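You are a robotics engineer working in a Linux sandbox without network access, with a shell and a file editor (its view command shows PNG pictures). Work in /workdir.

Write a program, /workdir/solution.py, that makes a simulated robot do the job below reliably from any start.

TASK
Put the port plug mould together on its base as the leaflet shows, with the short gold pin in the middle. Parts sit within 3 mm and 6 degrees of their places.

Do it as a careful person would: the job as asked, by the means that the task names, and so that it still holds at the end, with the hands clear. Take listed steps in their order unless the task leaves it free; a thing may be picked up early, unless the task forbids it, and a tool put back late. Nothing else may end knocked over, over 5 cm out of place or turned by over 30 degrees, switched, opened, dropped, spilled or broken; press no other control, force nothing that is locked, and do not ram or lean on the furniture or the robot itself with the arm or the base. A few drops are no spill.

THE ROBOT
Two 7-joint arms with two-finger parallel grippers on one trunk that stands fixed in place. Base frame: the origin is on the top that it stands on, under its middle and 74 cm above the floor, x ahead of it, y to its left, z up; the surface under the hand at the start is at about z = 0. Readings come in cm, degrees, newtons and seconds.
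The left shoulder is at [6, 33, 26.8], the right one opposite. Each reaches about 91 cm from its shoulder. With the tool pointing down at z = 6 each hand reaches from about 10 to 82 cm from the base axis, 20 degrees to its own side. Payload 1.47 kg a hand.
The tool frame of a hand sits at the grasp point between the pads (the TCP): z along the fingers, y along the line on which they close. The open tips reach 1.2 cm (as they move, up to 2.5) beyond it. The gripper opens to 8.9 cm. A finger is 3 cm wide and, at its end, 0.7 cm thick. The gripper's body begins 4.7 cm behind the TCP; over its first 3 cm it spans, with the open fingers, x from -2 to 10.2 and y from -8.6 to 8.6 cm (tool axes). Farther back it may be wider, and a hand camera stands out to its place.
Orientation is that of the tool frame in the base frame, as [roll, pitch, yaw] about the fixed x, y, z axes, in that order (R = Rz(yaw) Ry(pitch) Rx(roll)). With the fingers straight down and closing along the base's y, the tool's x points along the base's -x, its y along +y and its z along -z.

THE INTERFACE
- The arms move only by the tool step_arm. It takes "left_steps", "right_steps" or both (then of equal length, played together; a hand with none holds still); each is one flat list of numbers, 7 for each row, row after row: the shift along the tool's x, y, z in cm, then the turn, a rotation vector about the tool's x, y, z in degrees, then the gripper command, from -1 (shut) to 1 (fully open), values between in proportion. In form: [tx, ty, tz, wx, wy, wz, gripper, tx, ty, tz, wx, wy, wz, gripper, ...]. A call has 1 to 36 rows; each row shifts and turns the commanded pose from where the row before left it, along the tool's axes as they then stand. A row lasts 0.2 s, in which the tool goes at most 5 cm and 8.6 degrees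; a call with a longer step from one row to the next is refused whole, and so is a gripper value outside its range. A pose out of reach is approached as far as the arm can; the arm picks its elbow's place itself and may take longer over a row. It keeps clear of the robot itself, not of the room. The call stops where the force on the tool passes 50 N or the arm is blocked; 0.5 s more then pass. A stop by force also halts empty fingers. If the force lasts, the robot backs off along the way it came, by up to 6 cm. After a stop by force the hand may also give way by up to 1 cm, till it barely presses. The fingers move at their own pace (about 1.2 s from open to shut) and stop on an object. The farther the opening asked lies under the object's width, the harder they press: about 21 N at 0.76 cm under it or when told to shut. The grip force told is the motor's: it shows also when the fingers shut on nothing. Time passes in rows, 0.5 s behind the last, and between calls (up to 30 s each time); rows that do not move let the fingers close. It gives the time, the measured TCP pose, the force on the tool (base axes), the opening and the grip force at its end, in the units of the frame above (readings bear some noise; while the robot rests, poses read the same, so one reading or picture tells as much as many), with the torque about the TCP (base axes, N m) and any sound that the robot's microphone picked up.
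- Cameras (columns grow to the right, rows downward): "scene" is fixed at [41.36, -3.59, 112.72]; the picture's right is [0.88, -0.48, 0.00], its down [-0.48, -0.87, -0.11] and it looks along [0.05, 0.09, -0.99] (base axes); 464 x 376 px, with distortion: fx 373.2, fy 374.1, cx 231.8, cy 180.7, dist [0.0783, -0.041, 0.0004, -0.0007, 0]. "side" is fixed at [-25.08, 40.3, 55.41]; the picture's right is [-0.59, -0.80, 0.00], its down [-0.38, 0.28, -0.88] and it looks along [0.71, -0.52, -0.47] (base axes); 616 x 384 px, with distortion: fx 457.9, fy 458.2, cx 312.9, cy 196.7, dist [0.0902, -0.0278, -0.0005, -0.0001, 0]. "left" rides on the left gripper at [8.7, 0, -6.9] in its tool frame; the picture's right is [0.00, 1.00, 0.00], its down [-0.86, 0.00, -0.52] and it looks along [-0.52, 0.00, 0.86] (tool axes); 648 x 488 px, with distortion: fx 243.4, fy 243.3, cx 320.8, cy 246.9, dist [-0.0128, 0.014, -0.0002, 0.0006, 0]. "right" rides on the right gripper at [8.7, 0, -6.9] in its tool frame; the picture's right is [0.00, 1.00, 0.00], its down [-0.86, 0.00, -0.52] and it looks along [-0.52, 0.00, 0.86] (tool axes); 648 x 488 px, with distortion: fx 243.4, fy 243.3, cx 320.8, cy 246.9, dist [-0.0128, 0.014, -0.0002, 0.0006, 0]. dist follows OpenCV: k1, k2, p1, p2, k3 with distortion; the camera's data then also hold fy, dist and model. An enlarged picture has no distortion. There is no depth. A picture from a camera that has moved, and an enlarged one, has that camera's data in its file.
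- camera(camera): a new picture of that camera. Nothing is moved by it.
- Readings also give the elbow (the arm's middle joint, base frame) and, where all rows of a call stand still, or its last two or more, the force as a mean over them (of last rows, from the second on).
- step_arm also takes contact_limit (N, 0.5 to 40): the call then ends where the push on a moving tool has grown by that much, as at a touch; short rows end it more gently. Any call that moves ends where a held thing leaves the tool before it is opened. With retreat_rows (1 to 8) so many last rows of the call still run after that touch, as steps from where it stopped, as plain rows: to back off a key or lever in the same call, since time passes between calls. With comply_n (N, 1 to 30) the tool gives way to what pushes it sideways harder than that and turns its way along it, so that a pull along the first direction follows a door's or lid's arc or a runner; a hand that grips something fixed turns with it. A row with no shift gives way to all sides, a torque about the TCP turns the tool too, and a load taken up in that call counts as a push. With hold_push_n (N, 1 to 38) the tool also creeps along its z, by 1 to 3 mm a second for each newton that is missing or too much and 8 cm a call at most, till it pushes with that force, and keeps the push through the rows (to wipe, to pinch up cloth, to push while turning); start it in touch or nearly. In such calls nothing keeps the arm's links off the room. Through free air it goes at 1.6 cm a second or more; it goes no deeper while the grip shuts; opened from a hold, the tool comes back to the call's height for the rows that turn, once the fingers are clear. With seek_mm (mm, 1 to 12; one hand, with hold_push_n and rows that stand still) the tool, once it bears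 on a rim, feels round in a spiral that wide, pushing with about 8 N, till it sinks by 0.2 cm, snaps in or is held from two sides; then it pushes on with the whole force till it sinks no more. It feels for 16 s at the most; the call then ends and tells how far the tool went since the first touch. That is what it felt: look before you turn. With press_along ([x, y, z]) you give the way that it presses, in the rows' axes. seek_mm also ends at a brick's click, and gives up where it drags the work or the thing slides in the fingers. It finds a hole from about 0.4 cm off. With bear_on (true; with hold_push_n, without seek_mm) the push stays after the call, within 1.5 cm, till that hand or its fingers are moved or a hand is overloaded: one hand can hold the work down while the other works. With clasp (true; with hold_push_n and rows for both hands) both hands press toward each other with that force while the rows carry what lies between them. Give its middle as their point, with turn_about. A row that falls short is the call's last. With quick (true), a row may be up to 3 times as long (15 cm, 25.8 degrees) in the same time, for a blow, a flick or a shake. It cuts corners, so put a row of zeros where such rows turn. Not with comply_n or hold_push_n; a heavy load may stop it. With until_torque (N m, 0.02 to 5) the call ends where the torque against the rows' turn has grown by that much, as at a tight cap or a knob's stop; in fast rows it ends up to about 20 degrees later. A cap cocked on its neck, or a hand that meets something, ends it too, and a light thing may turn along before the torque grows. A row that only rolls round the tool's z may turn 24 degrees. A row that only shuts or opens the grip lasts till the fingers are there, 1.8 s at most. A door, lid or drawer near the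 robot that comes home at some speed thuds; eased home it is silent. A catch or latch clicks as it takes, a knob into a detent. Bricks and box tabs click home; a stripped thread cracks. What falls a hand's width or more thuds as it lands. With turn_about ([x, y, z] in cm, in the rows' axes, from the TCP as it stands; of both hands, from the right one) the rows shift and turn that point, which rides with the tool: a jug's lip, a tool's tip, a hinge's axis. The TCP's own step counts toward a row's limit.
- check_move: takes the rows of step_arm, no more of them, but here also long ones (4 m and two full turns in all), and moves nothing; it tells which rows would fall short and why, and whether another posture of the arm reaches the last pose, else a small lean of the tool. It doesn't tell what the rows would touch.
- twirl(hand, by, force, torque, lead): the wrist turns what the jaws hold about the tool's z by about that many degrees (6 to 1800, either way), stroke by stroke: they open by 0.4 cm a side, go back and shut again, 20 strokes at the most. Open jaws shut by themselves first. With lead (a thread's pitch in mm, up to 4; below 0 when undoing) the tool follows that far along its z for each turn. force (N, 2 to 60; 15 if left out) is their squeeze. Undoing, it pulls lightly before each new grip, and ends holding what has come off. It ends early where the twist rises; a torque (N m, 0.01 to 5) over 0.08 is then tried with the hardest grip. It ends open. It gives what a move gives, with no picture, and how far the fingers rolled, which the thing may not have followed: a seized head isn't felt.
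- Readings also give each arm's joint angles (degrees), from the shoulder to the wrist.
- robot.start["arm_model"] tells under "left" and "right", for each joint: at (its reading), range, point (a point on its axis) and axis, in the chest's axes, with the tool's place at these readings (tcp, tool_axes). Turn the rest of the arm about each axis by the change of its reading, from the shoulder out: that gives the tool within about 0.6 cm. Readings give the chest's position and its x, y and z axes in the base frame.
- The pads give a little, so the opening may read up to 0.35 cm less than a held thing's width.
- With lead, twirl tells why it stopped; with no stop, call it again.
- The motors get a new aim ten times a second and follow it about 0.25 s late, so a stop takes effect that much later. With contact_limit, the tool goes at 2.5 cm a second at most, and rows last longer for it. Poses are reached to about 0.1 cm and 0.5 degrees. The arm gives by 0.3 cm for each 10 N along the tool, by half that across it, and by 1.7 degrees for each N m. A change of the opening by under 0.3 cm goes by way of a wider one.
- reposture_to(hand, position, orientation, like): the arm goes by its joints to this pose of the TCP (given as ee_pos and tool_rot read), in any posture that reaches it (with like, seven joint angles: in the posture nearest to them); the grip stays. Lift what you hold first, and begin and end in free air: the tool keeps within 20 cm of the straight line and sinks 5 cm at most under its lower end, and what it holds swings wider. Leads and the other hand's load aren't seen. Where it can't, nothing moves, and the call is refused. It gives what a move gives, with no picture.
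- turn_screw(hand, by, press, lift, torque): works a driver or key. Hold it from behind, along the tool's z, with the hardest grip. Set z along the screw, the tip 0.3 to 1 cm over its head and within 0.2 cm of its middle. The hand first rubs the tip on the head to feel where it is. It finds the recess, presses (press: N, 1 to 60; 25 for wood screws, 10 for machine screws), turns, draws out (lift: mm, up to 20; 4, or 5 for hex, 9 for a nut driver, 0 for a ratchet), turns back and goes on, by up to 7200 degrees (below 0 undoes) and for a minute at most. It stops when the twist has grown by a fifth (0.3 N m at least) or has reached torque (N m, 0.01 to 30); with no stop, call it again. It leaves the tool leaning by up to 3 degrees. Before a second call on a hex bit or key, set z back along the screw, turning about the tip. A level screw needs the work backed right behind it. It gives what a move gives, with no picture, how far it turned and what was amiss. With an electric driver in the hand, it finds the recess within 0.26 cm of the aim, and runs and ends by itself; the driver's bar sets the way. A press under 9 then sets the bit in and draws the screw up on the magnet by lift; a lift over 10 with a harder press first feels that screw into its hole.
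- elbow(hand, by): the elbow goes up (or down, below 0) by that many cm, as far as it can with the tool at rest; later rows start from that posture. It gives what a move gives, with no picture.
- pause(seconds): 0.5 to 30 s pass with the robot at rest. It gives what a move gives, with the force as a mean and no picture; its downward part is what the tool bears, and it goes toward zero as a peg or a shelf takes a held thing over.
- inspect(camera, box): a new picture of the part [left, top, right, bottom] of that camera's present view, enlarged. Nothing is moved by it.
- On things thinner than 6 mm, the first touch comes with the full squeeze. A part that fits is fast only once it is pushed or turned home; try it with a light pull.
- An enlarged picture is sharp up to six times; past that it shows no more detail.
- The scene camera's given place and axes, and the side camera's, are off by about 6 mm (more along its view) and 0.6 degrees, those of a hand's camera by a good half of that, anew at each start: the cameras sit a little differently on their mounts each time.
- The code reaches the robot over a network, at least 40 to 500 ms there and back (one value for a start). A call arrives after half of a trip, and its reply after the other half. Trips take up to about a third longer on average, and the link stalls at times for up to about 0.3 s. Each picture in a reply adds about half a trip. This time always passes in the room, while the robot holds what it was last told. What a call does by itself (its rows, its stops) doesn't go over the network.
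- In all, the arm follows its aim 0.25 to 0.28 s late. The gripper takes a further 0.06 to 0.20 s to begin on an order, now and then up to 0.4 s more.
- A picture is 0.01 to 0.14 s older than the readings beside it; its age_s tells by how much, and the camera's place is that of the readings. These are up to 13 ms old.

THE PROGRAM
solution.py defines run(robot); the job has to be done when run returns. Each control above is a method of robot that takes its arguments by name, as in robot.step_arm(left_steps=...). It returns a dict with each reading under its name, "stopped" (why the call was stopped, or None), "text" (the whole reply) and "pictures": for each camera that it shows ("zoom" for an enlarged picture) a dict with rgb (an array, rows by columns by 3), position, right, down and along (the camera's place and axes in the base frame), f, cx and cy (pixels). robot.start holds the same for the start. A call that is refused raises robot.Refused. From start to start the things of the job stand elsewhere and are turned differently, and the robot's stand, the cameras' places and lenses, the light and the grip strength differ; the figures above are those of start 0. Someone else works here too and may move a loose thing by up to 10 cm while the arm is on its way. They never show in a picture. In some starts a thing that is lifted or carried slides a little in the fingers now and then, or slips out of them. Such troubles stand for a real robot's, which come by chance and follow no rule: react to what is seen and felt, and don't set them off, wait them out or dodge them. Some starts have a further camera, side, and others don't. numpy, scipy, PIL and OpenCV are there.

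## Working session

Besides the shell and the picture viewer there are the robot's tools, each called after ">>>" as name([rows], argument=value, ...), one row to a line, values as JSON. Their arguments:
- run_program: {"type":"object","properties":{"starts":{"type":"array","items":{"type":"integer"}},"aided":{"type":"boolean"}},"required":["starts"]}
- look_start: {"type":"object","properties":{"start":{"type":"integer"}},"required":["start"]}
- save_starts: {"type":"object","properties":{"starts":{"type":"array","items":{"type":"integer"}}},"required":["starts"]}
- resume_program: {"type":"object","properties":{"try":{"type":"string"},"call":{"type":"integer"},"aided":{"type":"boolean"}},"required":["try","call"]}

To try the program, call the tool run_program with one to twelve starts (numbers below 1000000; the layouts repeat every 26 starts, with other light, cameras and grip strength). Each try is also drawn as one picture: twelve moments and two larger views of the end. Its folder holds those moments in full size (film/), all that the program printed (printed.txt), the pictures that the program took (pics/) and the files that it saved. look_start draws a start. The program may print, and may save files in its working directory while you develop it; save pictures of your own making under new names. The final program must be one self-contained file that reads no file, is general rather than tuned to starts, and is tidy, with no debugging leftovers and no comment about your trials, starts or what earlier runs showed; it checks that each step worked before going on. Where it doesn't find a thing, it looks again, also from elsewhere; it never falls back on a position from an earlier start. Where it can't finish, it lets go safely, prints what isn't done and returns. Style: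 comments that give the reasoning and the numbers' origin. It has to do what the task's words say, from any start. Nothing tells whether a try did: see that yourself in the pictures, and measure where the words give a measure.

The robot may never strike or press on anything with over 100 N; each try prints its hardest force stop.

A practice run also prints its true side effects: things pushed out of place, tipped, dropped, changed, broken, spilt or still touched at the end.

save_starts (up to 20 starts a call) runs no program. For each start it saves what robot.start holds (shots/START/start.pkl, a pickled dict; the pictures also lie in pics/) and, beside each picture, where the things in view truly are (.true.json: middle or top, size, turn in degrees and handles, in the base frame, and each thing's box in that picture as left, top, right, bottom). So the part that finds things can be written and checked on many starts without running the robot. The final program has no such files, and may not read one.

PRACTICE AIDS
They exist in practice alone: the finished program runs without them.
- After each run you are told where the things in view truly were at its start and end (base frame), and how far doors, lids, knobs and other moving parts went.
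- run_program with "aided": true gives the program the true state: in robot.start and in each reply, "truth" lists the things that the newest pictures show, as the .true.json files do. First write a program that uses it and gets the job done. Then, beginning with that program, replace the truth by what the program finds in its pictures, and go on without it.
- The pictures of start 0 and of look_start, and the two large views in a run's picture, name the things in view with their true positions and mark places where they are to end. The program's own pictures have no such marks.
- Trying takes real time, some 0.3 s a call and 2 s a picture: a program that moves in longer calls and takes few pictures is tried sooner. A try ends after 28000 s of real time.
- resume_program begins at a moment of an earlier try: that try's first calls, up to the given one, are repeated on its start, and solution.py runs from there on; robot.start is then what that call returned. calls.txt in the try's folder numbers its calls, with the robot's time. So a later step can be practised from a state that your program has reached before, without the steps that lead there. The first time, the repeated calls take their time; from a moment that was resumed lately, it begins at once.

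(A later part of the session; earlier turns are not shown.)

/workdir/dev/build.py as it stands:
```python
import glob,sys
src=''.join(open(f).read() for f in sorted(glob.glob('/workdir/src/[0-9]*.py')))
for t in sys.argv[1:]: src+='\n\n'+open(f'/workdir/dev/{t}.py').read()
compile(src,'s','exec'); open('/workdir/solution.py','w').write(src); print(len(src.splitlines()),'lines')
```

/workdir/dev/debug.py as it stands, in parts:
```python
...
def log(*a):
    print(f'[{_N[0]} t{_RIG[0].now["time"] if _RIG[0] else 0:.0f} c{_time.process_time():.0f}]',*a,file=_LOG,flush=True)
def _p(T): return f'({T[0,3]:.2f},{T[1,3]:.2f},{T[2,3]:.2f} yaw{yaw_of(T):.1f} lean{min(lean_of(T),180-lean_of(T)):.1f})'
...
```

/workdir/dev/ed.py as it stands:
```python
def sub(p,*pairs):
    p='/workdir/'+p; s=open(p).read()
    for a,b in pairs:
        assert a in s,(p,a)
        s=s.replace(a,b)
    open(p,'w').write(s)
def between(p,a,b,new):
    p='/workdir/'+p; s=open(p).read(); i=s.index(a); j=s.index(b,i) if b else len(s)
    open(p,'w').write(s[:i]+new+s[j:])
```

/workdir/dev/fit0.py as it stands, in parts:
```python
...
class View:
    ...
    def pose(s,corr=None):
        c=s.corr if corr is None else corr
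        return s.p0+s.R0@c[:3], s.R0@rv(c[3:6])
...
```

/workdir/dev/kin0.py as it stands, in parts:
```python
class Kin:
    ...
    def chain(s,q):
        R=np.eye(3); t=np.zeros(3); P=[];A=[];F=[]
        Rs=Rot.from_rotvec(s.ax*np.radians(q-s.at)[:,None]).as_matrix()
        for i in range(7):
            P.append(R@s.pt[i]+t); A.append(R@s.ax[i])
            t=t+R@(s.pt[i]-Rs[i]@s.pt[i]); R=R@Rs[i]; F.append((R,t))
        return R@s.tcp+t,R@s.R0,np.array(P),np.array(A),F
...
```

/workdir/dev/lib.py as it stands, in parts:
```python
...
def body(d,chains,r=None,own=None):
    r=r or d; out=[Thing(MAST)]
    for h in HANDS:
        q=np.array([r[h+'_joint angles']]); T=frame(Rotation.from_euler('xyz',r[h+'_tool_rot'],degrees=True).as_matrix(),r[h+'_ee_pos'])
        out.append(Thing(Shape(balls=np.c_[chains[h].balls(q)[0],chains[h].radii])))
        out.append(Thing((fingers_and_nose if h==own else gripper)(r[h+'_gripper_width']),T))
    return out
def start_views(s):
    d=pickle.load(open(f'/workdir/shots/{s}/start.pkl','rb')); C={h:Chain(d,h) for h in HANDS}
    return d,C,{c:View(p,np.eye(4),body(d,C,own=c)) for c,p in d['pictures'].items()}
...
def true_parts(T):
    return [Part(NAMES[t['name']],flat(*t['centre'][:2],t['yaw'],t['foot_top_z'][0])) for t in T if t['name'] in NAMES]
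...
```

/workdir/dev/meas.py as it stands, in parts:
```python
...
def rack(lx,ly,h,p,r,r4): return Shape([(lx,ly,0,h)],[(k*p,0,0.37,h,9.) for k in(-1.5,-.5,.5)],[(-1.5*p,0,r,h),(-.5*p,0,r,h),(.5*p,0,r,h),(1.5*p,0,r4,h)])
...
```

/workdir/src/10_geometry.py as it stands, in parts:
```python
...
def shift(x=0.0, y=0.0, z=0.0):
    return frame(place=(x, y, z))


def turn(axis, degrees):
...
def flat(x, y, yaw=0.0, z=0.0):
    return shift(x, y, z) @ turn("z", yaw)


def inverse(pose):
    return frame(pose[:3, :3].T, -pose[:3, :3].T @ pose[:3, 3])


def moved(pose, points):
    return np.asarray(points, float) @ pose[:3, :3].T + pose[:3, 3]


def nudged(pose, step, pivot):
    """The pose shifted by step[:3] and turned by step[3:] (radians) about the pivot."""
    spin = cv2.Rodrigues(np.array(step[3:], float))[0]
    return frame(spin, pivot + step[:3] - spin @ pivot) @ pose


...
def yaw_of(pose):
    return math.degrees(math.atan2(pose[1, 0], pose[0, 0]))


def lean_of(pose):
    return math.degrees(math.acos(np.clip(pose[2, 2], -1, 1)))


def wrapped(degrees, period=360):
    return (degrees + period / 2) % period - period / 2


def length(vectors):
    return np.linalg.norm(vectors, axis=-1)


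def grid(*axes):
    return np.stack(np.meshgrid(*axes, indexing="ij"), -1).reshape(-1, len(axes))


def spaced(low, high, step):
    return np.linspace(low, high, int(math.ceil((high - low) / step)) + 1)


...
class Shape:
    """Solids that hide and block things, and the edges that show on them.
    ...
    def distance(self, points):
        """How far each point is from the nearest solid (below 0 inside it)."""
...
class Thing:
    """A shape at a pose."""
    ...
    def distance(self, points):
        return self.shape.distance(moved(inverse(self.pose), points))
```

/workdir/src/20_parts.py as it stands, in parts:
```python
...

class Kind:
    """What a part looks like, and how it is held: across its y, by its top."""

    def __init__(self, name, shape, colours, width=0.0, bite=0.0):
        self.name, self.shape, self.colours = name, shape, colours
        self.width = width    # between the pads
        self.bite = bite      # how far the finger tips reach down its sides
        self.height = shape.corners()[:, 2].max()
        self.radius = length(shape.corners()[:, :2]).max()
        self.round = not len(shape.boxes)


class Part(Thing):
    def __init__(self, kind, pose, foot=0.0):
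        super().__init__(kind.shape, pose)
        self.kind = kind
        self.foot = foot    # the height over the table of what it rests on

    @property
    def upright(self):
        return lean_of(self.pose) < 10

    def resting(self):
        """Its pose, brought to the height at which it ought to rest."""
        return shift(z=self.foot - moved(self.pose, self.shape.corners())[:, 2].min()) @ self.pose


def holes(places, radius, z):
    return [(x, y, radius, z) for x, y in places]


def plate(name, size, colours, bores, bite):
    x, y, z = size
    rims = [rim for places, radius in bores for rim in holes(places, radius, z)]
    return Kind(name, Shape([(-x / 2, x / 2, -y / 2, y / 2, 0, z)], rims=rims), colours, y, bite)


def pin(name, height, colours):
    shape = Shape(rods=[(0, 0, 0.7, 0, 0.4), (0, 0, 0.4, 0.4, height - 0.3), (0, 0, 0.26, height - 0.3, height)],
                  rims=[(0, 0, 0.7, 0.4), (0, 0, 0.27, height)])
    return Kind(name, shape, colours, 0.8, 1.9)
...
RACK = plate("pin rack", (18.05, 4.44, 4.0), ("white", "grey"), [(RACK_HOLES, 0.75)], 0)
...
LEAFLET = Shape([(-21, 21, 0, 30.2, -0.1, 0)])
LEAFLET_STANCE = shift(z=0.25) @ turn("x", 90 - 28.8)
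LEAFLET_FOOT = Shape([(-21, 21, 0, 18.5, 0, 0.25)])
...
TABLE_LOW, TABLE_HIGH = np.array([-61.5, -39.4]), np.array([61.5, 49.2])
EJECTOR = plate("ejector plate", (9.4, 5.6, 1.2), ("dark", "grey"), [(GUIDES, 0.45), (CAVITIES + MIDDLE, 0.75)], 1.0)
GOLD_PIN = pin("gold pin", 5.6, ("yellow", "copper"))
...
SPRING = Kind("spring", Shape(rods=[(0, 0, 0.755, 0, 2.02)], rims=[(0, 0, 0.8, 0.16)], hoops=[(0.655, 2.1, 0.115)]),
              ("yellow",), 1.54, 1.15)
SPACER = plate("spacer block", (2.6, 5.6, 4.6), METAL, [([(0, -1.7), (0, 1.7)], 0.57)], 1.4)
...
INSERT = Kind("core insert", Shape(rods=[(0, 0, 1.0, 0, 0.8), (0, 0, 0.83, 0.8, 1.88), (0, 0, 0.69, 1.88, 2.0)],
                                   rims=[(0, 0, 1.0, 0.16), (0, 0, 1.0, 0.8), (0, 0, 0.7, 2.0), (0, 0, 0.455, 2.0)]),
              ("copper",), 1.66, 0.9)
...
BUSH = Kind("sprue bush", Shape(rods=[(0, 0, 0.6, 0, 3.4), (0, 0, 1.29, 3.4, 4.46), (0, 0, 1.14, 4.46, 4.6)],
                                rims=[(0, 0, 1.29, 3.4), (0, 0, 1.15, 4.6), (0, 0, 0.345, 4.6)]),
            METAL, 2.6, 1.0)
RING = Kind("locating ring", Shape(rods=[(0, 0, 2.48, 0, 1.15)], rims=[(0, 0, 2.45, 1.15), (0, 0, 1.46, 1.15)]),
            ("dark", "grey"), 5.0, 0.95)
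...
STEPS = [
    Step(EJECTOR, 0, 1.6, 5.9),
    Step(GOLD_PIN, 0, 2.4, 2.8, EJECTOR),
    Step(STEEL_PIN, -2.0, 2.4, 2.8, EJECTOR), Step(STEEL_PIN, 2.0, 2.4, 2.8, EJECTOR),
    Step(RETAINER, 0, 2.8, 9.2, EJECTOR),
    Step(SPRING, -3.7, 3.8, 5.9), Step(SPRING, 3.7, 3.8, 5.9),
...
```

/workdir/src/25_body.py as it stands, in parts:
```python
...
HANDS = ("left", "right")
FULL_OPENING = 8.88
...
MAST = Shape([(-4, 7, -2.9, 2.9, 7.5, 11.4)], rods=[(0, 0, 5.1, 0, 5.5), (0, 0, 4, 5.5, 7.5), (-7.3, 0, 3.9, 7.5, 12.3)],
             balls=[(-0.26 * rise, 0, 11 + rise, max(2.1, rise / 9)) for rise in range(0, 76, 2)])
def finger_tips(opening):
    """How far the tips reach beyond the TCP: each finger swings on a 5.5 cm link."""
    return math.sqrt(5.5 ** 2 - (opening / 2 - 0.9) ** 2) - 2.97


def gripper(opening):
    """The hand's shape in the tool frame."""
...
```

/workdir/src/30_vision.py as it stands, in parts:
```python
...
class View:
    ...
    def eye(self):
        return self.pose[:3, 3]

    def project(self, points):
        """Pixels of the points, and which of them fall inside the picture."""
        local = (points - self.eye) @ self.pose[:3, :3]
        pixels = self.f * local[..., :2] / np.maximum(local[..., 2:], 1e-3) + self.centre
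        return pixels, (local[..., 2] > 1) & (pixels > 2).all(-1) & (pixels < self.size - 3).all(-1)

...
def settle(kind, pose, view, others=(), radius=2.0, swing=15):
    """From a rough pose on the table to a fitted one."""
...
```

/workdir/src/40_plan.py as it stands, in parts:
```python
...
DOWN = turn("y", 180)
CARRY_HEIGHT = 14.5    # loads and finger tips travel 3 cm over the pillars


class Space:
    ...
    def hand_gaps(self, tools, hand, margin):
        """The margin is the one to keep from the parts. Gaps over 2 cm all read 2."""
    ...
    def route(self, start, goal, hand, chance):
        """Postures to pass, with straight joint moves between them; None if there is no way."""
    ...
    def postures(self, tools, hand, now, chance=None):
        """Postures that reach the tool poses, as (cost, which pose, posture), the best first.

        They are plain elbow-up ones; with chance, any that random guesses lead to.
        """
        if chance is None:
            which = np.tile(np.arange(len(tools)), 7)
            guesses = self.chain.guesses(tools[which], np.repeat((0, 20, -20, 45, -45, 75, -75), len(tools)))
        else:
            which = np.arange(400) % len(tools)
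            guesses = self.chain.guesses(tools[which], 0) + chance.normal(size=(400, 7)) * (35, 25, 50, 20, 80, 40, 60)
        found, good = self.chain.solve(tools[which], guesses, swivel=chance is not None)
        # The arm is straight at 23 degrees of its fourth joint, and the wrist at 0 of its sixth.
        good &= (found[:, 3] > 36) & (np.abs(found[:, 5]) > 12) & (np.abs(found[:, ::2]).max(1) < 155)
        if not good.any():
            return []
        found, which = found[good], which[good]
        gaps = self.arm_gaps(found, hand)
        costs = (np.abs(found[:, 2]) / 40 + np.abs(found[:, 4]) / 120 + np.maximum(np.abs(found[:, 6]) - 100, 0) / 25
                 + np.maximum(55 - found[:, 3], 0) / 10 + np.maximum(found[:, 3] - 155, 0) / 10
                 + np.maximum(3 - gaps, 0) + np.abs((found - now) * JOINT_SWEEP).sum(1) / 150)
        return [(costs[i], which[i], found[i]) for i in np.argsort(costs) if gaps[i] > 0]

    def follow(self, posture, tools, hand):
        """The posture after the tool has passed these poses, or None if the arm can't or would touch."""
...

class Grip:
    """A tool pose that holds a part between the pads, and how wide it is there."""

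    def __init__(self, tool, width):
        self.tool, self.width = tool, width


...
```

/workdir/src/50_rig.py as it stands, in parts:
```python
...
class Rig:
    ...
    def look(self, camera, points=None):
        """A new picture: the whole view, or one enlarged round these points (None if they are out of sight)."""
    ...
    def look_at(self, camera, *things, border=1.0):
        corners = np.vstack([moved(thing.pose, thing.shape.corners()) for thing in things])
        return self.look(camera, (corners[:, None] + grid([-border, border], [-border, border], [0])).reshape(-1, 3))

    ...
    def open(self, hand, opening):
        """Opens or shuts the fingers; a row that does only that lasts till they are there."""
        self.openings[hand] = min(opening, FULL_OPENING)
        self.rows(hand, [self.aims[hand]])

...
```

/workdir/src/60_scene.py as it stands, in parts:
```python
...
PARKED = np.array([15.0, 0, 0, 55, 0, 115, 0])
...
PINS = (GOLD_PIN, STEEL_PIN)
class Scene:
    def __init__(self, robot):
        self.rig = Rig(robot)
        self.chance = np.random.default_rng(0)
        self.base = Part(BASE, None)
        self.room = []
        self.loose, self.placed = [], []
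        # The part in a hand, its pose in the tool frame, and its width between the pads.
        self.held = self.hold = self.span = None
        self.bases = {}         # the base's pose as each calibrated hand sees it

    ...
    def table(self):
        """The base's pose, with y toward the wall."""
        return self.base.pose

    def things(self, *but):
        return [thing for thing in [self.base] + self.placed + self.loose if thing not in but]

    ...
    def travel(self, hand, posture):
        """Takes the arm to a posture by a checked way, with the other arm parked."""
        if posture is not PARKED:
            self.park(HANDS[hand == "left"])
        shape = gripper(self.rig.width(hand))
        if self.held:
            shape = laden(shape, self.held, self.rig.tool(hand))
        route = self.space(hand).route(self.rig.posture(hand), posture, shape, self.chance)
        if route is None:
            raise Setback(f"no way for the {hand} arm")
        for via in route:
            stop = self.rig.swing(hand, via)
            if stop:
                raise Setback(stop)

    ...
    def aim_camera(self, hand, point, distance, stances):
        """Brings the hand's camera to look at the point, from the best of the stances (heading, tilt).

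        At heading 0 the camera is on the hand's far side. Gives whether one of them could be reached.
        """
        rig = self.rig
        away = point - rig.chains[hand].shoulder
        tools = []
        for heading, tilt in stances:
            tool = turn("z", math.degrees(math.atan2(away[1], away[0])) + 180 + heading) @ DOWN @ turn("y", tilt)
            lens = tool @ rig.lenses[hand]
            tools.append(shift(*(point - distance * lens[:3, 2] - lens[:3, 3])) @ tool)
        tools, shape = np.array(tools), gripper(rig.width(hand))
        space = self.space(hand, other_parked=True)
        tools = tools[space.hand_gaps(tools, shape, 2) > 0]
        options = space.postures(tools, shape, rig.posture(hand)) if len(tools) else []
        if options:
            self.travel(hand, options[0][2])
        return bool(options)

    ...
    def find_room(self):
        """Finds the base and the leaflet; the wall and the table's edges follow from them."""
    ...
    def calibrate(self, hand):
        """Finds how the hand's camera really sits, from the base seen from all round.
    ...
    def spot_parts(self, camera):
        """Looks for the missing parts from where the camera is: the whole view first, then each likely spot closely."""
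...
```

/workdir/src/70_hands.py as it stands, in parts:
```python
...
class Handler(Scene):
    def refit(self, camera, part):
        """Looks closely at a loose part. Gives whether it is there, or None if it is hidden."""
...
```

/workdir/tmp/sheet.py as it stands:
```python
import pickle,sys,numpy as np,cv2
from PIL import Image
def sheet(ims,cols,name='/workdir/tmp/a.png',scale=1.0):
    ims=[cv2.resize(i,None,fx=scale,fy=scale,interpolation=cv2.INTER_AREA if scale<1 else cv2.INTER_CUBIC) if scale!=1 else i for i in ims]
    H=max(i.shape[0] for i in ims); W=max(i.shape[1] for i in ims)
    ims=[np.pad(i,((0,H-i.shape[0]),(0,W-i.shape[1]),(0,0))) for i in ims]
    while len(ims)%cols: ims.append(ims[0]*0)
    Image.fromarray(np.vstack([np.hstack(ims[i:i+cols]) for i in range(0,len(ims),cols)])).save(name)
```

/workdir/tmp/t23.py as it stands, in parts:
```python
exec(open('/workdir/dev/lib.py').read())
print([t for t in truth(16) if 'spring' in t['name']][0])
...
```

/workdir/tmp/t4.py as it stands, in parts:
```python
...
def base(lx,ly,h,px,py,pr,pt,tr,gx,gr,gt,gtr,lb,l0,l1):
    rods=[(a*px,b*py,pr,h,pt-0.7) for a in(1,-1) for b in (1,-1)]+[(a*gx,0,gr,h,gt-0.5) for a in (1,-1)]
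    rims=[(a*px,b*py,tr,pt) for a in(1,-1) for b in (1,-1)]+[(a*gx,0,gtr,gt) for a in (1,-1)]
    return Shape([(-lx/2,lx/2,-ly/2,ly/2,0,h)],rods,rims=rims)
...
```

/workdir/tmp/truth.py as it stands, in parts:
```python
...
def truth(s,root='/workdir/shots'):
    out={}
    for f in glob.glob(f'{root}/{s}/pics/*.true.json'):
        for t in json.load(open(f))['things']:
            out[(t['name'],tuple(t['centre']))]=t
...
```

```bash
cd /workdir && export OMP_NUM_THREADS=1 && cp -r src src_bak1 && python3 - <<'EOF'
exec(open('dev/ed.py').read())
between('src/20_parts.py','class Kind:','def holes(','''class Kind:
    """What a part looks like, and how it is held: across its y, by its top."""

    def __init__(self, name, shape, colours, width=0.0, bite=0.0):
        self.name, self.shape, self.colours = name, shape, colours
        self.width = width    # between the pads
        self.bite = bite      # how far the finger tips reach down its sides
        corners = shape.corners()
        self.height = corners[:, 2].max()
        self.radius = length(corners[:, :2]).max()
        self.round = not len(shape.boxes)
        # How it may rest: standing, and for a tall part also lying, with its middle as low as can be.
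        self.rests = [np.eye(4)]
        if self.height > 1.5 * corners[:, 0].max():
            tipped = [turn("y", angle) @ shift(z=-self.height / 2) for angle in range(75, 106)]
            self.rests.append(shift(z=min(-moved(pose, corners)[:, 2].min() for pose in tipped))
                              @ max(tipped, key=lambda pose: moved(pose, corners)[:, 2].min()))


class Part(Thing):
    def __init__(self, kind, pose, foot=0.0):
        super().__init__(kind.shape, pose)
        self.kind = kind
        self.foot = foot    # the height over the table of what it rests on

    @property
    def upright(self):
        return lean_of(self.pose) < 45

    @property
    def middle(self):
        return moved(self.pose, (0, 0, self.kind.height / 2))

    def resting(self):
        """Its pose, brought to the height at which it ought to rest."""
        return shift(z=self.foot - moved(self.pose, self.shape.corners())[:, 2].min()) @ self.pose

    def twins(self):
        """The resting poses that are all one for this part, with its y level."""
        if self.upright:
            return [self.resting() @ turn("z", yaw) for yaw in range(0, 360, 15 if self.kind.round else 180)]
        flips = (0, 180) if self.kind in (SPRING, SPACER) else (0,)
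        return [nudged(self.resting(), np.radians([0, 0, 0, 0, 0, yaw]), self.middle) for yaw in flips]


''')
between('src/40_plan.py','class Grip:',None,'''class Hold:
    """A part's pose in the tool frame, and its width between the pads."""

    def __init__(self, kind, pose, width):
        self.kind, self.pose, self.width = kind, pose, width

    def tool(self, pose):
        """Where the tool is when the part is at that pose."""
        return pose @ inverse(self.pose)

    def laden(self, hand):
        """The hand's shape with a box round the part."""
        corners = moved(self.pose, self.kind.shape.corners())
        return Shape(np.vstack([hand.boxes, [np.column_stack([corners.min(0), corners.max(0)])]]))


def pad_points(tool, width):
    return moved(tool, grid(spaced(-1.6, 1.6, 0.1), [0], finger_tips(width) - spaced(0, 4, 0.1)))


def standing_hold(kind, tilt, width, yaw=0):
    """A hold on a standing part, evenly about its middle. The hand leans by tilt, its camera upward."""
    tool = turn("z", yaw) @ DOWN @ turn("y", tilt)
    pad = pad_points(tool, width)
    # A leaning pad touches with a corner only, so it goes deeper where the part allows.
    deepest = max(kind.height - kind.bite - abs(tilt) / 45 * (kind is not INSERT), TIP_CLEARANCE)
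    rise = deepest - pad[:, 2].min()
    touching = pad[pad[:, 2] + rise <= kind.height]
    return Hold(kind, inverse(shift(*-touching[:, :2].mean(0), rise) @ tool), width)


def lying_hold(kind, tilt):
    """A hold on the top end of a lying part, with the hand leaning toward that end; None if it is too slight.

    Leaning by over 30 degrees, the hand can stand the part up, so the pads must then stay over its foot.
    """
    lying, tool = kind.rests[1], turn("z", 180 * (tilt < 0)) @ DOWN @ turn("y", tilt)
    tool = shift(z=TIP_CLEARANCE - pad_points(tool, kind.width)[:, 2].min()) @ tool
    for along in np.arange(-3, 8, 0.05):
        pad = pad_points(inverse(lying) @ shift(along) @ tool, kind.width)
        # The part's x points down, so these points cover its axis.
        bite = kind.height - pad[pad[:, 0] > 0, 2].min(initial=99)
        if bite <= kind.bite and (abs(tilt) <= 30 or pad[:, 2].min() > TIP_CLEARANCE):
            return Hold(kind, inverse(shift(along) @ tool) @ lying, kind.width) if bite > 0.5 else None
    return None


def holds(part):
    """The ways to hold a part as it rests, in groups from the surest to the least sure."""
    kind = part.kind
    if not part.upright:
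        return [[hold] for hold in (lying_hold(kind, tilt) for tilt in (60, 66, 54, -36, 0, 25, -20)) if hold]
    # The spacer block is also narrow enough along the mould's long way.
    ways = [(kind.width, 0)] + [(2.6, 90), (2.6, 270)] * (kind is SPACER)
    return [[standing_hold(kind, tilt, *way) for tilt in tilts for way in ways]
            for tilts in ((0,), (15, -15), (30, -30), (45,), (60,))]


class Visit:
    """A checked way for a hand to a part's pose: to the posture, straight to the knee, then plumb down.

    high and knee are shifts from where the way ends; at the knee the finger tips are just over the part.
    """

    def __init__(self, cost, hand, pose, hold, opening, posture, high, knee):
        self.cost, self.hand, self.pose, self.hold, self.opening = cost, hand, pose, hold, opening
        self.posture, self.high, self.knee = posture, high, knee


def best_visit(space, hand, now, poses, hold, margin=0.25, plays=(0.75, 0.45), chance=None):
    """The best of the part's poses at which this hand can take it up or set it down, or None.

    plays are the gaps to try between each open pad and the part.
    """
    best = None
    poses, tools = np.array(poses), np.array([hold.tool(pose) for pose in poses])
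    shut = space.hand_gaps(tools, gripper(hold.width), margin)
    for play in plays:
        opening = min(hold.width + 2 * play, FULL_OPENING)
        shape = gripper(opening)
        gaps = np.minimum(shut, space.hand_gaps(tools, shape, margin))
        free = np.flatnonzero(gaps > 0)
        options = [(cost + 2 * max(1 - gaps[free[i]], 0) + 4 * (plays[0] - play), free[i], posture)
                   for cost, i, posture in space.postures(tools[free], shape, now, chance)]
        for cost, i, posture in sorted(options, key=lambda option: option[0])[:20]:
            if best and cost > best.cost:
                break
            for knee, high in ways_up(tools[i], hold, space.mould.pose[:2, 3]):
                line = np.array([shift(*offset) @ tools[i] for offset in (knee / 2, *np.linspace(knee, high, 13))])
                # Straight up, a part stays within its own outline; on a slant it needs checking.
                swept = hold.laden(shape) if high[:2].any() else shape
                top = space.follow(posture, line[1::4], shape)
                if top is not None and space.hand_gaps(line, swept, margin).min() > 0:
                    best = Visit(cost, hand, poses[i], hold, opening, top, high, knee)
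                    break
    return best


def ways_up(tool, hold, middle):
    """Knees and ends of ways up to carrying height: plumb, or slanting toward the table's middle or the wrist."""
    heights = moved(tool @ hold.pose, hold.kind.shape.corners())[:, 2]
    tips = moved(tool, gripper(hold.width).corners())[:, 2].min()
    knee = np.array([0, 0, heights.max() + 1 - tips])
    rise = max(CARRY_HEIGHT - min(tips, heights.min()), 5)
    inward, back = middle - tool[:2, 3], -tool[:2, 2]
    slants = [np.zeros(2)]
    if length(inward) > 20:
        slants += [inward / length(inward) * share for share in (0.3, 0.8)]
    if length(back) > 0.1:
        slants += [back * 0.6, back * 1.3]
    return [(knee, np.append(slant * (rise - knee[2]), rise)) for slant in slants]
''')
sub('src/40_plan.py',("""CARRY_HEIGHT = 14.5    # loads and finger tips travel 3 cm over the pillars
""","""CARRY_HEIGHT = 14.5     # loads and finger tips travel 3 cm over the pillars
TIP_CLEARANCE = 0.18    # between the finger tips and what a part rests on: the arm's error in height
"""),("""        if chance is None:
            which =""","""        if not len(tools):
            return []
        if chance is None:
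            which ="""))
EOF
cat > src/65_choose.py <<'EOF'


# ---------------------------------------------------------------------------
# Choosing how to get a part to its seat
# ---------------------------------------------------------------------------

class Planner(Scene):
    def visit(self, hand, part, poses, hold, **options):
        space = self.space(hand, part, other_parked=True)
        return best_visit(space, hand, self.rig.posture(hand), poses, hold, **options)

    def seat_visit(self, hand, step, hold):
        """The way to set a part on its seat from that hold, or None."""
        # Only the bush and the ring stand clear of pins and pillars; all else is held from the long sides.
        yaws = range(0, 360, 30 if step.kind in (BUSH, RING) else 180)
        seats = [self.table @ flat(step.x, 0, yaw, step.foot) for yaw in yaws]
        return self.visit(hand, None, seats, hold, margin=0.05, plays=(0.4,))

    def free_places(self, hand, part):
        """A few places on the table, well apart, with room for the part and the fingers, and handy for this arm."""
        room = max(part.kind.radius, part.kind.height / 2) + 3
        places = moved(self.table, grid(*[np.arange(a + room + 5, b - room - 5, 2) for a, b in zip(TABLE_LOW, TABLE_HIGH)], [0.2]))
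        feet = [Thing(Shape(rods=[(*chain.shoulder[:2], 12, 0, 30)])) for chain in self.rig.chains.values()]
        gaps = np.min([thing.distance(places) for thing in self.things(part)]
                      + [thing.distance(places) - 4 for thing in self.room + feet], 0) - room
        # The arm is most at ease about 48 cm from its shoulder; the nearer the base, the shorter the carry.
        costs = (np.abs(length(places[:, :2] - self.rig.chains[hand].shoulder[:2]) - 48)
                 + 0.3 * length(places - self.table[:3, 3]) - 2 * np.minimum(gaps, 4))
        chosen = []
        for place in places[gaps > 0][np.argsort(costs[gaps > 0])]:
            if len(chosen) < 6 and all(length(place[:2] - other) > 8 for other in chosen):
                chosen.append(place[:2])
        return chosen

    def table_visit(self, hand, step, part, hold, moves):
        """The way to set the held part down where so many more moves can seat it, or None."""
        for place, rest in itertools.product(self.free_places(hand, part), part.kind.rests[:moves]):
            # A lying part must also point the right way, so its headings are tried in turn.
            for yaws in [range(0, 360, 20)] if lean_of(rest) < 45 else np.arange(0, 360, 20).reshape(9, 2):
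                visit = self.visit(hand, part, [flat(*place, yaw) @ rest for yaw in yaws], hold)
                if visit and self.plan(step, part, moves, Part(part.kind, visit.pose)):
                    return visit
        return None

    def plan(self, step, part, moves, resting=None, odd=False):
        """The first of so many moves that end with the part on its seat: its cost, and its two visits. Or None.

        resting is the part as it would rest after an earlier move; odd allows any posture for taking it up.
        """
        resting = resting or part
        for rank, group in enumerate(holds(resting)):
            options = []
            for hold, hand in itertools.product(group, HANDS):
                up = self.visit(hand, part, resting.twins(), hold, chance=self.chance if odd else None)
                down = up and (self.seat_visit(hand, step, hold) if moves == 1
                               else self.table_visit(hand, step, part, hold, moves - 1))
                if down:
                    # A change of hands takes a little longer, the more so before that hand's camera is calibrated.
                    options.append((3 * rank + up.cost + down.cost + (hand != self.hand) + (hand not in self.bases), up, down))
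            if options:
                return min(options, key=lambda option: option[0])
        return None
EOF
python3 - <<'EOF'
exec(open('/workdir/dev/ed.py').read())
sub('src/60_scene.py',("""        # The part in a hand, its pose in the tool frame, and its width between the pads.
        self.held = self.hold = self.span = None
""","""        self.hand = None                 # the one at work; the other is parked
        self.held = self.hold = None     # the part in it, and how it sits there
"""),("self.bases = {}         #","self.bases = {}                  #"),
("""        if self.held:
            shape = laden(shape, self.held, self.rig.tool(hand))
""","""        if self.held and hand == self.hand:
            shape = self.hold.laden(shape)
"""),
("""        options = space.postures(tools, shape, rig.posture(hand)) if len(tools) else []
""","""        options = space.postures(tools, shape, rig.posture(hand))
"""))
EOF
cat > dev/fake.py <<'EOF'
exec(open('/workdir/dev/lib.py').read())
B=pickle.load(open('/workdir/tmp/bases.pkl','rb')); Lf=pickle.load(open('/workdir/tmp/leaf.pkl','rb'))
class FakeRobot:
    def __init__(s,n): s.start=pickle.load(open(f'/workdir/shots/{n}/start.pkl','rb'))
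def fake(n,cls=None):
    s=(cls or Planner)(FakeRobot(n))
    s.base.pose=B[n] if (inverse(B[n])@Lf[n])[1,3]>0 else B[n]@turn('z',180)
    lp=flat(*Lf[n][:2,3],yaw_of(Lf[n])); s.room=[Thing(LEAFLET,lp@LEAFLET_STANCE),Thing(LEAFLET_FOOT,lp),Thing(MAST)]
    s.loose=true_parts(truth(n)); pins=[p for p in s.loose if p.kind in PINS]; P=np.array([p.pose[:2,3] for p in pins])
    for p in pins: p.foot=2.6
    g=[p for p in pins if p.kind is GOLD_PIN][0]; o=[p for p in pins if p is not g]
    d=o[0].pose[:2,3]-g.pose[:2,3]; rack=Part(RACK,flat(*g.pose[:2,3],math.degrees(math.atan2(d[1],d[0])))); rack.shape=Shape([(-11.3,11.3,-2.22,2.22,0,4)])
    s.loose.append(rack); s.bases={h:s.table for h in HANDS}
    for h in HANDS: put(s,h,PARKED)
    return s
def put(s,h,q):
    T=s.rig.chains[h].tools(q[None])[0]; s.rig.now=dict(s.rig.now); s.rig.now[h+'_joint angles']=q; s.rig.now[h+'_ee_pos']=T[:3,3]; s.rig.now[h+'_tool_rot']=Rotation.from_matrix(T[:3,:3]).as_euler('xyz',degrees=True)
def tilt_of(v): return round(180-lean_of(v.hold.tool(v.pose)))
EOF
cat > tmp/t25.py <<'EOF'
exec(open('/workdir/dev/fake.py').read())
for n in map(int,sys.argv[1:]):
    t=time.time(); s=fake(n); txt=''
    for step in STEPS:
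        parts=[p for p in s.loose if p.kind is step.kind]
        if not parts: txt+=f' [no {step.kind.name}]'; continue
        for moves,odd in ((1,False),(2,False),(2,True)):
            plans=[(pl,p) for p in parts for pl in [s.plan(step,p,moves,odd=odd)] if pl]
            if plans: break
        if plans:
            (c,up,down),part=min(plans,key=lambda x:x[0][0])
            if moves>1 or tilt_of(up)>15: txt+=f' <{step.kind.name}({part.pose[0,3]:.0f},{part.pose[1,3]:.0f},{wrapped(yaw_of(part.pose),180):.0f}) m{moves} {up.hand[0]} t{tilt_of(up)}'+(f' odd{up.posture.round(0)}' if odd else '')+'>'
            h=up.hand
            if h!=s.hand and s.hand:
                if s.space(s.hand).route(s.rig.posture(s.hand),PARKED,gripper(8.8),s.chance) is None: txt+=' NOPARK'
                put(s,s.hand,PARKED)
            s.hand=h; t1=time.time()
            r1=s.space(h).route(s.rig.posture(h),up.posture,gripper(up.opening),s.chance); s.loose.remove(part)
            r2=s.space(h).route(up.posture,down.posture,up.hold.laden(gripper(up.hold.width)),s.chance)
            if r1 is None or r2 is None: txt+=f' NOROUTE {step.kind.name} {r1 is None} {r2 is None}'
            elif len(r1)+len(r2)>4 or time.time()-t1>3: txt+=f' route {step.kind.name} {len(r1)} {len(r2)} {time.time()-t1:.0f}s'
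            put(s,h,down.posture)
        else:
            part=parts[0]; s.loose.remove(part); txt+=f' <{step.kind.name}({part.pose[0,3]:.0f},{part.pose[1,3]:.0f},{wrapped(yaw_of(part.pose),180):.0f}) NONE>'
        s.placed.append(Part(step.kind,s.table@shift(step.x,0,step.foot),step.foot))
    print(n,txt,round(time.time()-t),flush=True)
EOF
(python3 tmp/t25.py $(seq 0 2 25) > tmp/o1.txt 2>&1 &  python3 tmp/t25.py $(seq 1 2 25) > tmp/o2.txt 2>&1; wait); sort -n tmp/o1.txt tmp/o2.txt
```

```text
0  <ejector plate(85,-7,89) NONE> 8
1  <ejector plate(3,-16,-77) NONE> <retainer plate(4,14,-16) m2 r t45> 15
2  <ejector plate(15,4,-86) NONE> <spring(83,-9,-25) m2 r t30> <sprue bush(73,-6,-18) m2 l t15> 17
3  <core plate(82,-17,-5) m1 r t30> <cavity plate(89,11,64) NONE> 8
4  <ejector plate(0,21,-84) NONE> <cavity plate(5,-16,-72) NONE> <locating ring(86,10,-43) m1 l t45> 12
5  <spring(4,-7,56) NONE> <core insert(46,-18,-56) NONE> <sprue bush(8,-19,-68) m2 l t30> 24
6  <ejector plate(87,6,38) NONE> <retainer plate(86,-18,-67) NONE> <sprue bush(14,-26,-20) m2 r t30> 10
7  <retainer plate(14,4,-66) m2 l t60> <spring(85,-2,-28) m2 r t45> 14
8  <retainer plate(4,18,66) NONE> <spring(82,7,3) m2 l t30> <locating ring(83,13,-83) m1 l t30> 13
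9  <ejector plate(80,1,-59) m2 l t30> <spring(7,3,-78) NONE> <spring(3,-7,22) NONE> <spacer block(12,-20,-42) m2 l t30> <locating ring(4,-21,-2) NONE> 40
10  <retainer plate(82,7,-21) m2 l t30> 7
11  <ejector plate(81,1,76) NONE> <spacer block(9,17,-1) m1 r t30> 10
12  <retainer plate(88,-20,-46) NONE> <spring(33,-34,31) m2 l t30> 20
13  <retainer plate(88,-7,78) NONE> 10
14  <ejector plate(5,-13,1) m2 r t30> <locating ring(82,7,64) m1 l t30> 12
15  <retainer plate(89,-9,-76) NONE> 11
16  NOROUTE spacer block True True <spacer block(8,-22,10) m2 r t30> 13
17  <ejector plate(83,8,-80) NONE> <spring(-5,-18,33) m2 r t30> NOROUTE spring True True 21
18  <core insert(6,-4,-25) NONE> 15
19  <retainer plate(84,7,-44) m2 l t45> <spring(33,-10,29) NONE> <cover plate(84,-5,-2) m1 r t45> 11
20  <spacer block(11,-20,16) m1 l t30> 11
21  <retainer plate(10,7,-10) NONE> <spring(86,7,-9) m2 l t45> <locating ring(81,-1,25) m1 l t30> 44
22  <retainer plate(87,-4,-36) NONE> 9
23  <retainer plate(86,-8,15) m2 r t45> 14
24  <spring(-8,6,-12) m2 l t30> route spring 2 3 3s <sprue bush(10,-2,32) m2 l t15> 20
25  <ejector plate(80,6,5) m2 l t30> <retainer plate(85,-19,-47) m2 r t60> 7
```

```bash
cd /workdir && export OMP_NUM_THREADS=1 && cat > tmp/t26.py <<'EOF'
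exec(open('/workdir/dev/fake.py').read())
ims=[]
for n in (9,18,5,4,2,21):
    d,C,V=start_views(n)
    v=V['scene']; uv=v.project(np.array([[5,0,0.]]))[0][0].astype(int)
    im=np.pad(v.rgb,((200,200),(200,200),(0,0)))[uv[1]+200-110:uv[1]+200+110,uv[0]+200-110:uv[0]+200+110]
    im=cv2.resize(im,(480,480),interpolation=cv2.INTER_CUBIC); cv2.putText(im,str(n),(5,24),0,0.8,(255,255,0),2); ims.append(im); print(n,list(V))
sheet(ims,3)
EOF
python3 tmp/t26.py; ls runs/006_start5/pics | head -50
```

```text
9 ['scene', 'right', 'left', 'side']
18 ['scene', 'right', 'left', 'side']
5 ['scene', 'right', 'left', 'side']
4 ['scene', 'right', 'left', 'side']
2 ['scene', 'right', 'left', 'side']
21 ['scene', 'right', 'left', 'side']
000_left.json
000_left.png
000_right.json
000_right.png
000_scene.json
000_scene.png
000_side.json
000_side.png
005_scene.json
005_scene.png
006_side.json
006_side.png
008_scene.json
008_scene.png
009_side.json
009_side.png
011_scene.json
011_scene.png
012_side.json
012_side.png
014_scene.json
014_scene.png
015_side.json
015_side.png
020_zoom.json
020_zoom.png
023_zoom.json
023_zoom.png
027_zoom.json
027_zoom.png
031_zoom.json
031_zoom.png
035_zoom.json
035_zoom.png
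038_zoom.json
038_zoom.png
042_zoom.json
042_zoom.png
045_zoom.json
045_zoom.png
049_zoom.json
049_zoom.png
052_zoom.json
052_zoom.png
056_zoom.json
056_zoom.png
059_zoom.json
059_zoom.png
063_zoom.json
063_zoom.png
```

View /workdir/tmp/a.png

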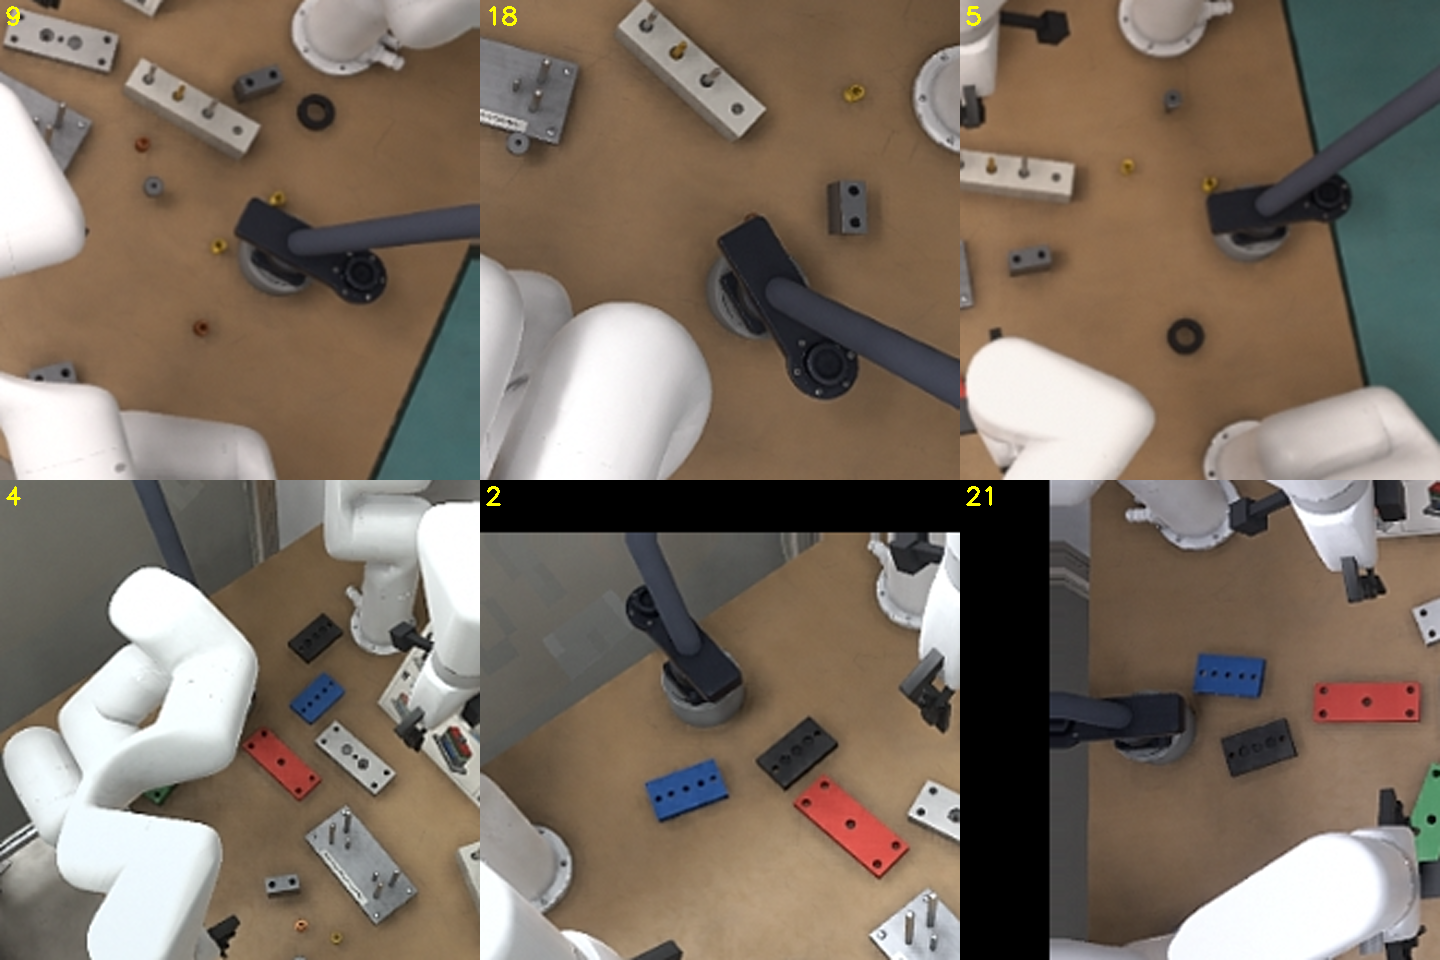

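```bash
cd /workdir && export OMP_NUM_THREADS=1 && cat > tmp/t27.py <<'EOF'
exec(open('/workdir/dev/fake.py').read())
# hand-camera pictures that show the mast's foot
ims=[]
for run in ('010_start16','010_start20','008','009'):
    R=Run(run); seen=[]
    for n in sorted(R.pics):
        if n>160: break
        cam,r,mount=pickle.load(open(f'{R.path}/fits/{n:04d}.pkl','rb'))[:3]
        d=json.load(open(R.pics[n][:-3]+'json'))
        if cam not in HANDS or not mount[:3,3].any(): continue
        eye=np.array(d['position']); loc=np.array([d['right'],d['down'],d['along']])@(np.array([2,0,6])-eye)
        if loc[2]<5: continue
        uv=d['f']*loc[:2]/loc[2]+(d['cx'],d['cy'])
        if 20<uv[0]<630 and 20<uv[1]<470: print(run,n,eye.round(),round(d['f']/loc[2],1),uv.round())
EOF
python3 tmp/t27.py
```

```text
010_start16 16 [41. 42. 36.] 4.6 [157. 313.]
010_start16 42 [38. 14. 36.] 5.3 [254. 285.]
010_start16 43 [38. 14. 36.] 31.1 [210. 143.]
010_start16 46 [38. 14. 36.] 31.4 [203. 115.]
010_start16 59 [50. -1. 27.] 6.1 [118. 257.]
010_start16 78 [ 29. -15.  27.] 6.5 [297. 247.]
010_start16 81 [ 29. -15.  27.] 38.9 [555.  51.]
010_start16 82 [ 29. -15.  27.] 38.6 [553.  79.]
010_start16 102 [67. 24. 36.] 3.6 [300. 361.]
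010_start16 106 [53.  0. 27.] 4.6 [280. 296.]
010_start16 115 [50. -1. 27.] 6.1 [117. 258.]
010_start16 125 [ 29. -15.  27.] 6.5 [296. 248.]
010_start16 128 [ 29. -15.  27.] 38.6 [547.  81.]
010_start16 139 [67. 24. 36.] 3.6 [300. 362.]
010_start16 145 [53.  0. 27.] 4.6 [279. 295.]
010_start20 16 [41. 42. 36.] 4.6 [157. 312.]
010_start20 39 [37. 13. 36.] 5.3 [251. 284.]
008 16 [41. 42. 36.] 4.6 [156. 313.]
008 44 [38. 14. 36.] 5.2 [255. 284.]
008 45 [38. 14. 36.] 31.1 [209. 144.]
008 72 [50. -1. 27.] 6.1 [119. 258.]
008 96 [ 29. -15.  27.] 6.5 [298. 248.]
```

```bash
cd /workdir && export OMP_NUM_THREADS=1 && cat > dev/exp4.py <<'EOF'
def run(robot):
    s=Handler(robot); s.find_room(); rig=s.rig
    for hand in HANDS:
        s.calibrate(hand); rig.open(hand,3)
        for heading,tilt in ((0,-20),(90,-20),(-90,-20),(180,0),(60,20),(-60,20),(0,30),(120,20),(-120,20)):
            try:
                if s.aim_camera(hand,np.array([1,0,7.]),30,[(heading+c,tilt) for c in (0,15,-15)]):
                    rig.look(hand,grid([-12,9],[-6,6],[0,20])); log('mastpic',hand,heading,tilt)
            except Setback as e: log('SETBACK',e)
    hand='right'
    s.aim_camera(hand,np.array([72,-5,0.]),40,[(h,t) for h in range(-120,121,30) for t in (-25,-10,10,30)]); s.spot_parts(hand)
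    part=[p for p in s.loose if p.kind is EJECTOR][0]
    dot=Kind('dot',Shape(rods=[(0,0,.1,0,part.kind.height)]),())
    for tilt in (25,45,60):
        tool=DOWN@turn('y',tilt); pad=pad_points(tool,3.2); low=pad[pad[:,2]<pad[:,2].min()+.01].mean(0)
        hold=Hold(dot,inverse(shift(*-low)@shift(z=part.kind.height)@tool),3.2)
        v=best_visit(s.space(hand,part,other_parked=True),hand,rig.posture(hand),[part.resting()@turn('z',y) for y in range(0,360,15)],hold,plays=(0,))
        if v: break
    log('press',tilt,_p(v.hold.tool(v.pose)))
    rig.open(hand,3.2); s.travel(hand,v.posture); log(s.refit(hand,part))
    T=v.hold.tool(v.pose); rig.line(hand,shift(*v.knee)@T,contact_limit=4); s.refit(hand,part)
    for push,d in ((5,(-2,0,0)),(10,(-2,0,0)),(15,(0,2,0))):
        rig.line(hand,shift(z=-1.6)@rig.aims[hand],pace=.3,contact_limit=3)
        A=rig.aims[hand]
        rig.line(hand,shift(*d)@A,pace=.3,hold_push_n=push,press_along=(-A[2,:3]).tolist()); log(rig.now['text'][-900:])
        rig.line(hand,shift(z=1)@rig.aims[hand],pace=.5)
        view=rig.look_at(hand,part,border=4); f=settle(part.kind,shift(*d)@part.pose,view,s.things(part),radius=3); log('dragged',push,d,f.pose[:3,3]-part.pose[:3,3],yaw_of(f.pose)-yaw_of(part.pose),f.share); part.pose=f.pose
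    rig.line(hand,shift(z=10)@rig.aims[hand])
EOF
python3 dev/build.py debug exp4
```

```text
1717 lines
```

>>> run_program(starts=[0])

```text
start 0: the program ran to its end; ended at 90 s after 99 calls; force stops 0; side effects: none; picture: runs/011_start0/film.png
truly, at the start (base frame, cm): ejector plate middle [85.1, -6.8, 0.6], turned 89.0 degrees; retainer plate middle [62.7, 23.4, 0.5], turned 152.0 degrees; core plate middle [67.3, -15.5, 0.9], turned 177.0 degrees; cavity plate middle [71.9, 5.9, 1.1], turned -174.0 degrees; cover plate middle [69.2, -3.9, 0.6], turned 166.0 degrees; sprue puller middle [27.3, -12.4, 5.4], turned 175.0 degrees; spacer block middle [25.4, -28.8, 2.3], turned -53.0 degrees; ejector pin middle [31.8, -12.8, 6.0], turned 175.0 degrees; return spring middle [41.2, -11.8, 1.2], turned -92.0 degrees; core insert middle [14.2, 4.9, 1.0], turned 92.0 degrees; spacer block middle [51.0, -12.2, 2.3], turned -47.0 degrees; ejector pin middle [22.8, -11.9, 6.0], turned 175.0 degrees; return spring middle [32.4, 3.0, 1.2], turned 7.0 degrees; core insert middle [26.8, 5.9, 1.0], turned -73.0 degrees; sprue bush middle [31.4, 8.1, 2.3], turned -138.0 degrees; locating ring middle [41.2, 15.7, 0.6], turned -108.0 degrees
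truly, at the end (base frame, cm): ejector plate middle [81.3, -4.9, 0.6], turned 89.0 degrees; retainer plate middle [62.7, 23.4, 0.5], turned 152.0 degrees; core plate middle [67.3, -15.5, 0.9], turned 177.0 degrees; cavity plate middle [71.9, 5.9, 1.1], turned -174.0 degrees; cover plate middle [69.2, -3.9, 0.6], turned 166.0 degrees; sprue puller middle [27.3, -12.4, 5.4], turned 175.0 degrees; spacer block middle [25.4, -28.8, 2.3], turned -53.0 degrees; ejector pin middle [31.8, -12.8, 6.0], turned 175.0 degrees; return spring middle [41.2, -11.8, 1.2], turned -92.0 degrees; core insert middle [14.2, 4.9, 1.0], turned 92.0 degrees; spacer block middle [51.0, -12.2, 2.3], turned -47.0 degrees; ejector pin middle [22.8, -11.9, 6.0], turned 175.0 degrees; return spring middle [32.4, 3.0, 1.2], turned 7.0 degrees; core insert middle [26.8, 5.9, 1.0], turned -73.0 degrees; sprue bush middle [31.4, 8.1, 2.3], turned -138.0 degrees; locating ring middle [41.2, 15.7, 0.6], turned -108.0 degrees
```

```bash
cd /workdir && grep -A40 "press " runs/011_start0/log.txt | cut -c1-260 | grep -v "^left_\|^chest"; grep "mastpic\|SETB" runs/011_start0/log.txt
```

```text
[81 t55 c13] press 45 (84.38,-6.85,4.09 yaw-1.5 lean45.0)
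[82 t66 c13] rows r n1  (68.99,-6.25,29.60 yaw23.0 lean29.8) off [ 0.01  0.03 -0.04] [0.   0.22 0.04] F [-0.2, -0.1, 0.2] w 3.19 q [23 20  0 92  0 39  0] 
[83 t68 c13] swing r x1 (84.36,-6.81,18.67 yaw-1.4 lean44.9) off [-0.02  0.04  0.08] q [ 16  54   7  61 -43  29  52] dq [ 1  0 -2  0  2  0 -1] F [-0.2, 0.7, 0.5] w 3.19 
[84 t68 c13] fit ejector_plate [84] (84.98,-6.82,-0.00 yaw88.6 lean0.0) d [-0.03 -0.05 -0.  ] [0.   0.   0.09] share 0.99 n130
[84 t68 c13] True
[85 t74 c13] rows r n9 {'contact_limit': 4} (84.36,-6.81,5.15 yaw-1.4 lean44.8) off [-0.02  0.04  0.06] [-0.14  0.2  -0.02] F [-0.1, -0.4, 0.2] w 3.19 q [ 20  67  -2  58 -47  18  62] 
[86 t74 c14] fit ejector_plate [86] (85.00,-6.86,0.03 yaw88.5 lean0.0) d [ 0.01 -0.04  0.03] [ 0.   -0.   -0.06] share 0.93 n98
[87 t76 c14] rows r n6 {'contact_limit': 3} (84.37,-6.86,3.63 yaw-1.4 lean44.9) off [-0.01 -0.01  0.14] [-0.14  0.1  -0.02] F [-0.1, -1.2, 1.2] w 3.19 q [ 20  69  -3  56 -47  17  63] 
[88 t78 c14] rows r n7 {'hold_push_n': 5, 'press_along': [-0.707106837753751, -2.5759555806261765e-12, 0.7071067812105072]} (82.57,-6.91,3.61 yaw-1.6 lean45.5) off [ 0.19 -0.06  0.12] [-0.01 -0.5  -0.08] F [2.3, -0.1, 4.7] w 3.19 q [ 23  65  -8  64 -50  13  70
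[88 t78 c14] time: 78.3
right_ee_pos: [82.57, -6.91, 3.61]
right_tool_rot: [-180.0, -45.5, -1.6]
right_force: [2.3, -0.1, 4.7]
right_torque: [0.0, -0.1, 0.0]
right_gripper_width: 3.19
right_gripper_force: 0.2
right_joint angles: [23.1, 64.9, -7.7, 64.5, -50.2, 13.1, 69.7]
right_elbow: [32.4, -22.15, 34.55]
right joints allow a turn about the tool's z of: [170.0, -250.0]
[89 t80 c14] rows r n3  (82.39,-6.89,4.13 yaw-1.9 lean45.1) off [ 0.01 -0.04 -0.36] [ 0.28 -0.11 -0.1 ] F [0.6, -0.6, 0.0] w 3.19 q [ 23  64  -7  66 -50  13  69] 
[90 t80 c14] fit ejector_plate [90] (83.10,-6.88,0.02 yaw88.6 lean0.0) d [ 0.1  -0.03 -0.01] [0.   0.   0.13] share 0.96 n108
[90 t80 c14] dragged 5 (-2, 0, 0) [-1.9  -0.03 -0.01] 0.12732703180601845 0.9629629629629629
[91 t81 c14] rows r n6 {'contact_limit': 3} (82.40,-6.83,3.61 yaw-1.8 lean45.1) off [0.02 0.02 0.72] [ 0.21 -0.11 -0.07] F [0.1, -0.5, 1.3] w 3.19 q [ 23  64  -7  65 -50  13  69] stopped in row 5 (right hand): the force on the tool changed by as much as was as
[92 t83 c14] rows r n7 {'hold_push_n': 10, 'press_along': [-0.7071067811739027, 8.738947065989322e-12, 0.7071067811991923]} (80.79,-6.88,3.58 yaw-1.6 lean46.1) off [ 0.41 -0.03 -0.03] [ 0.11 -1.1   0.06] F [4.0, 0.3, 9.5] w 3.19 q [ 27  62 -13  71 -53   9  76]
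[92 t83 c14] time: 83.1
[17 t22 c4] mastpic left 90 -20
[18 t22 c5] SETBACK it found no way there; nothing moved
[20 t27 c5] mastpic left 180 0
[22 t32 c5] mastpic left 0 30
[40 t53 c6] mastpic right -90 -20
```

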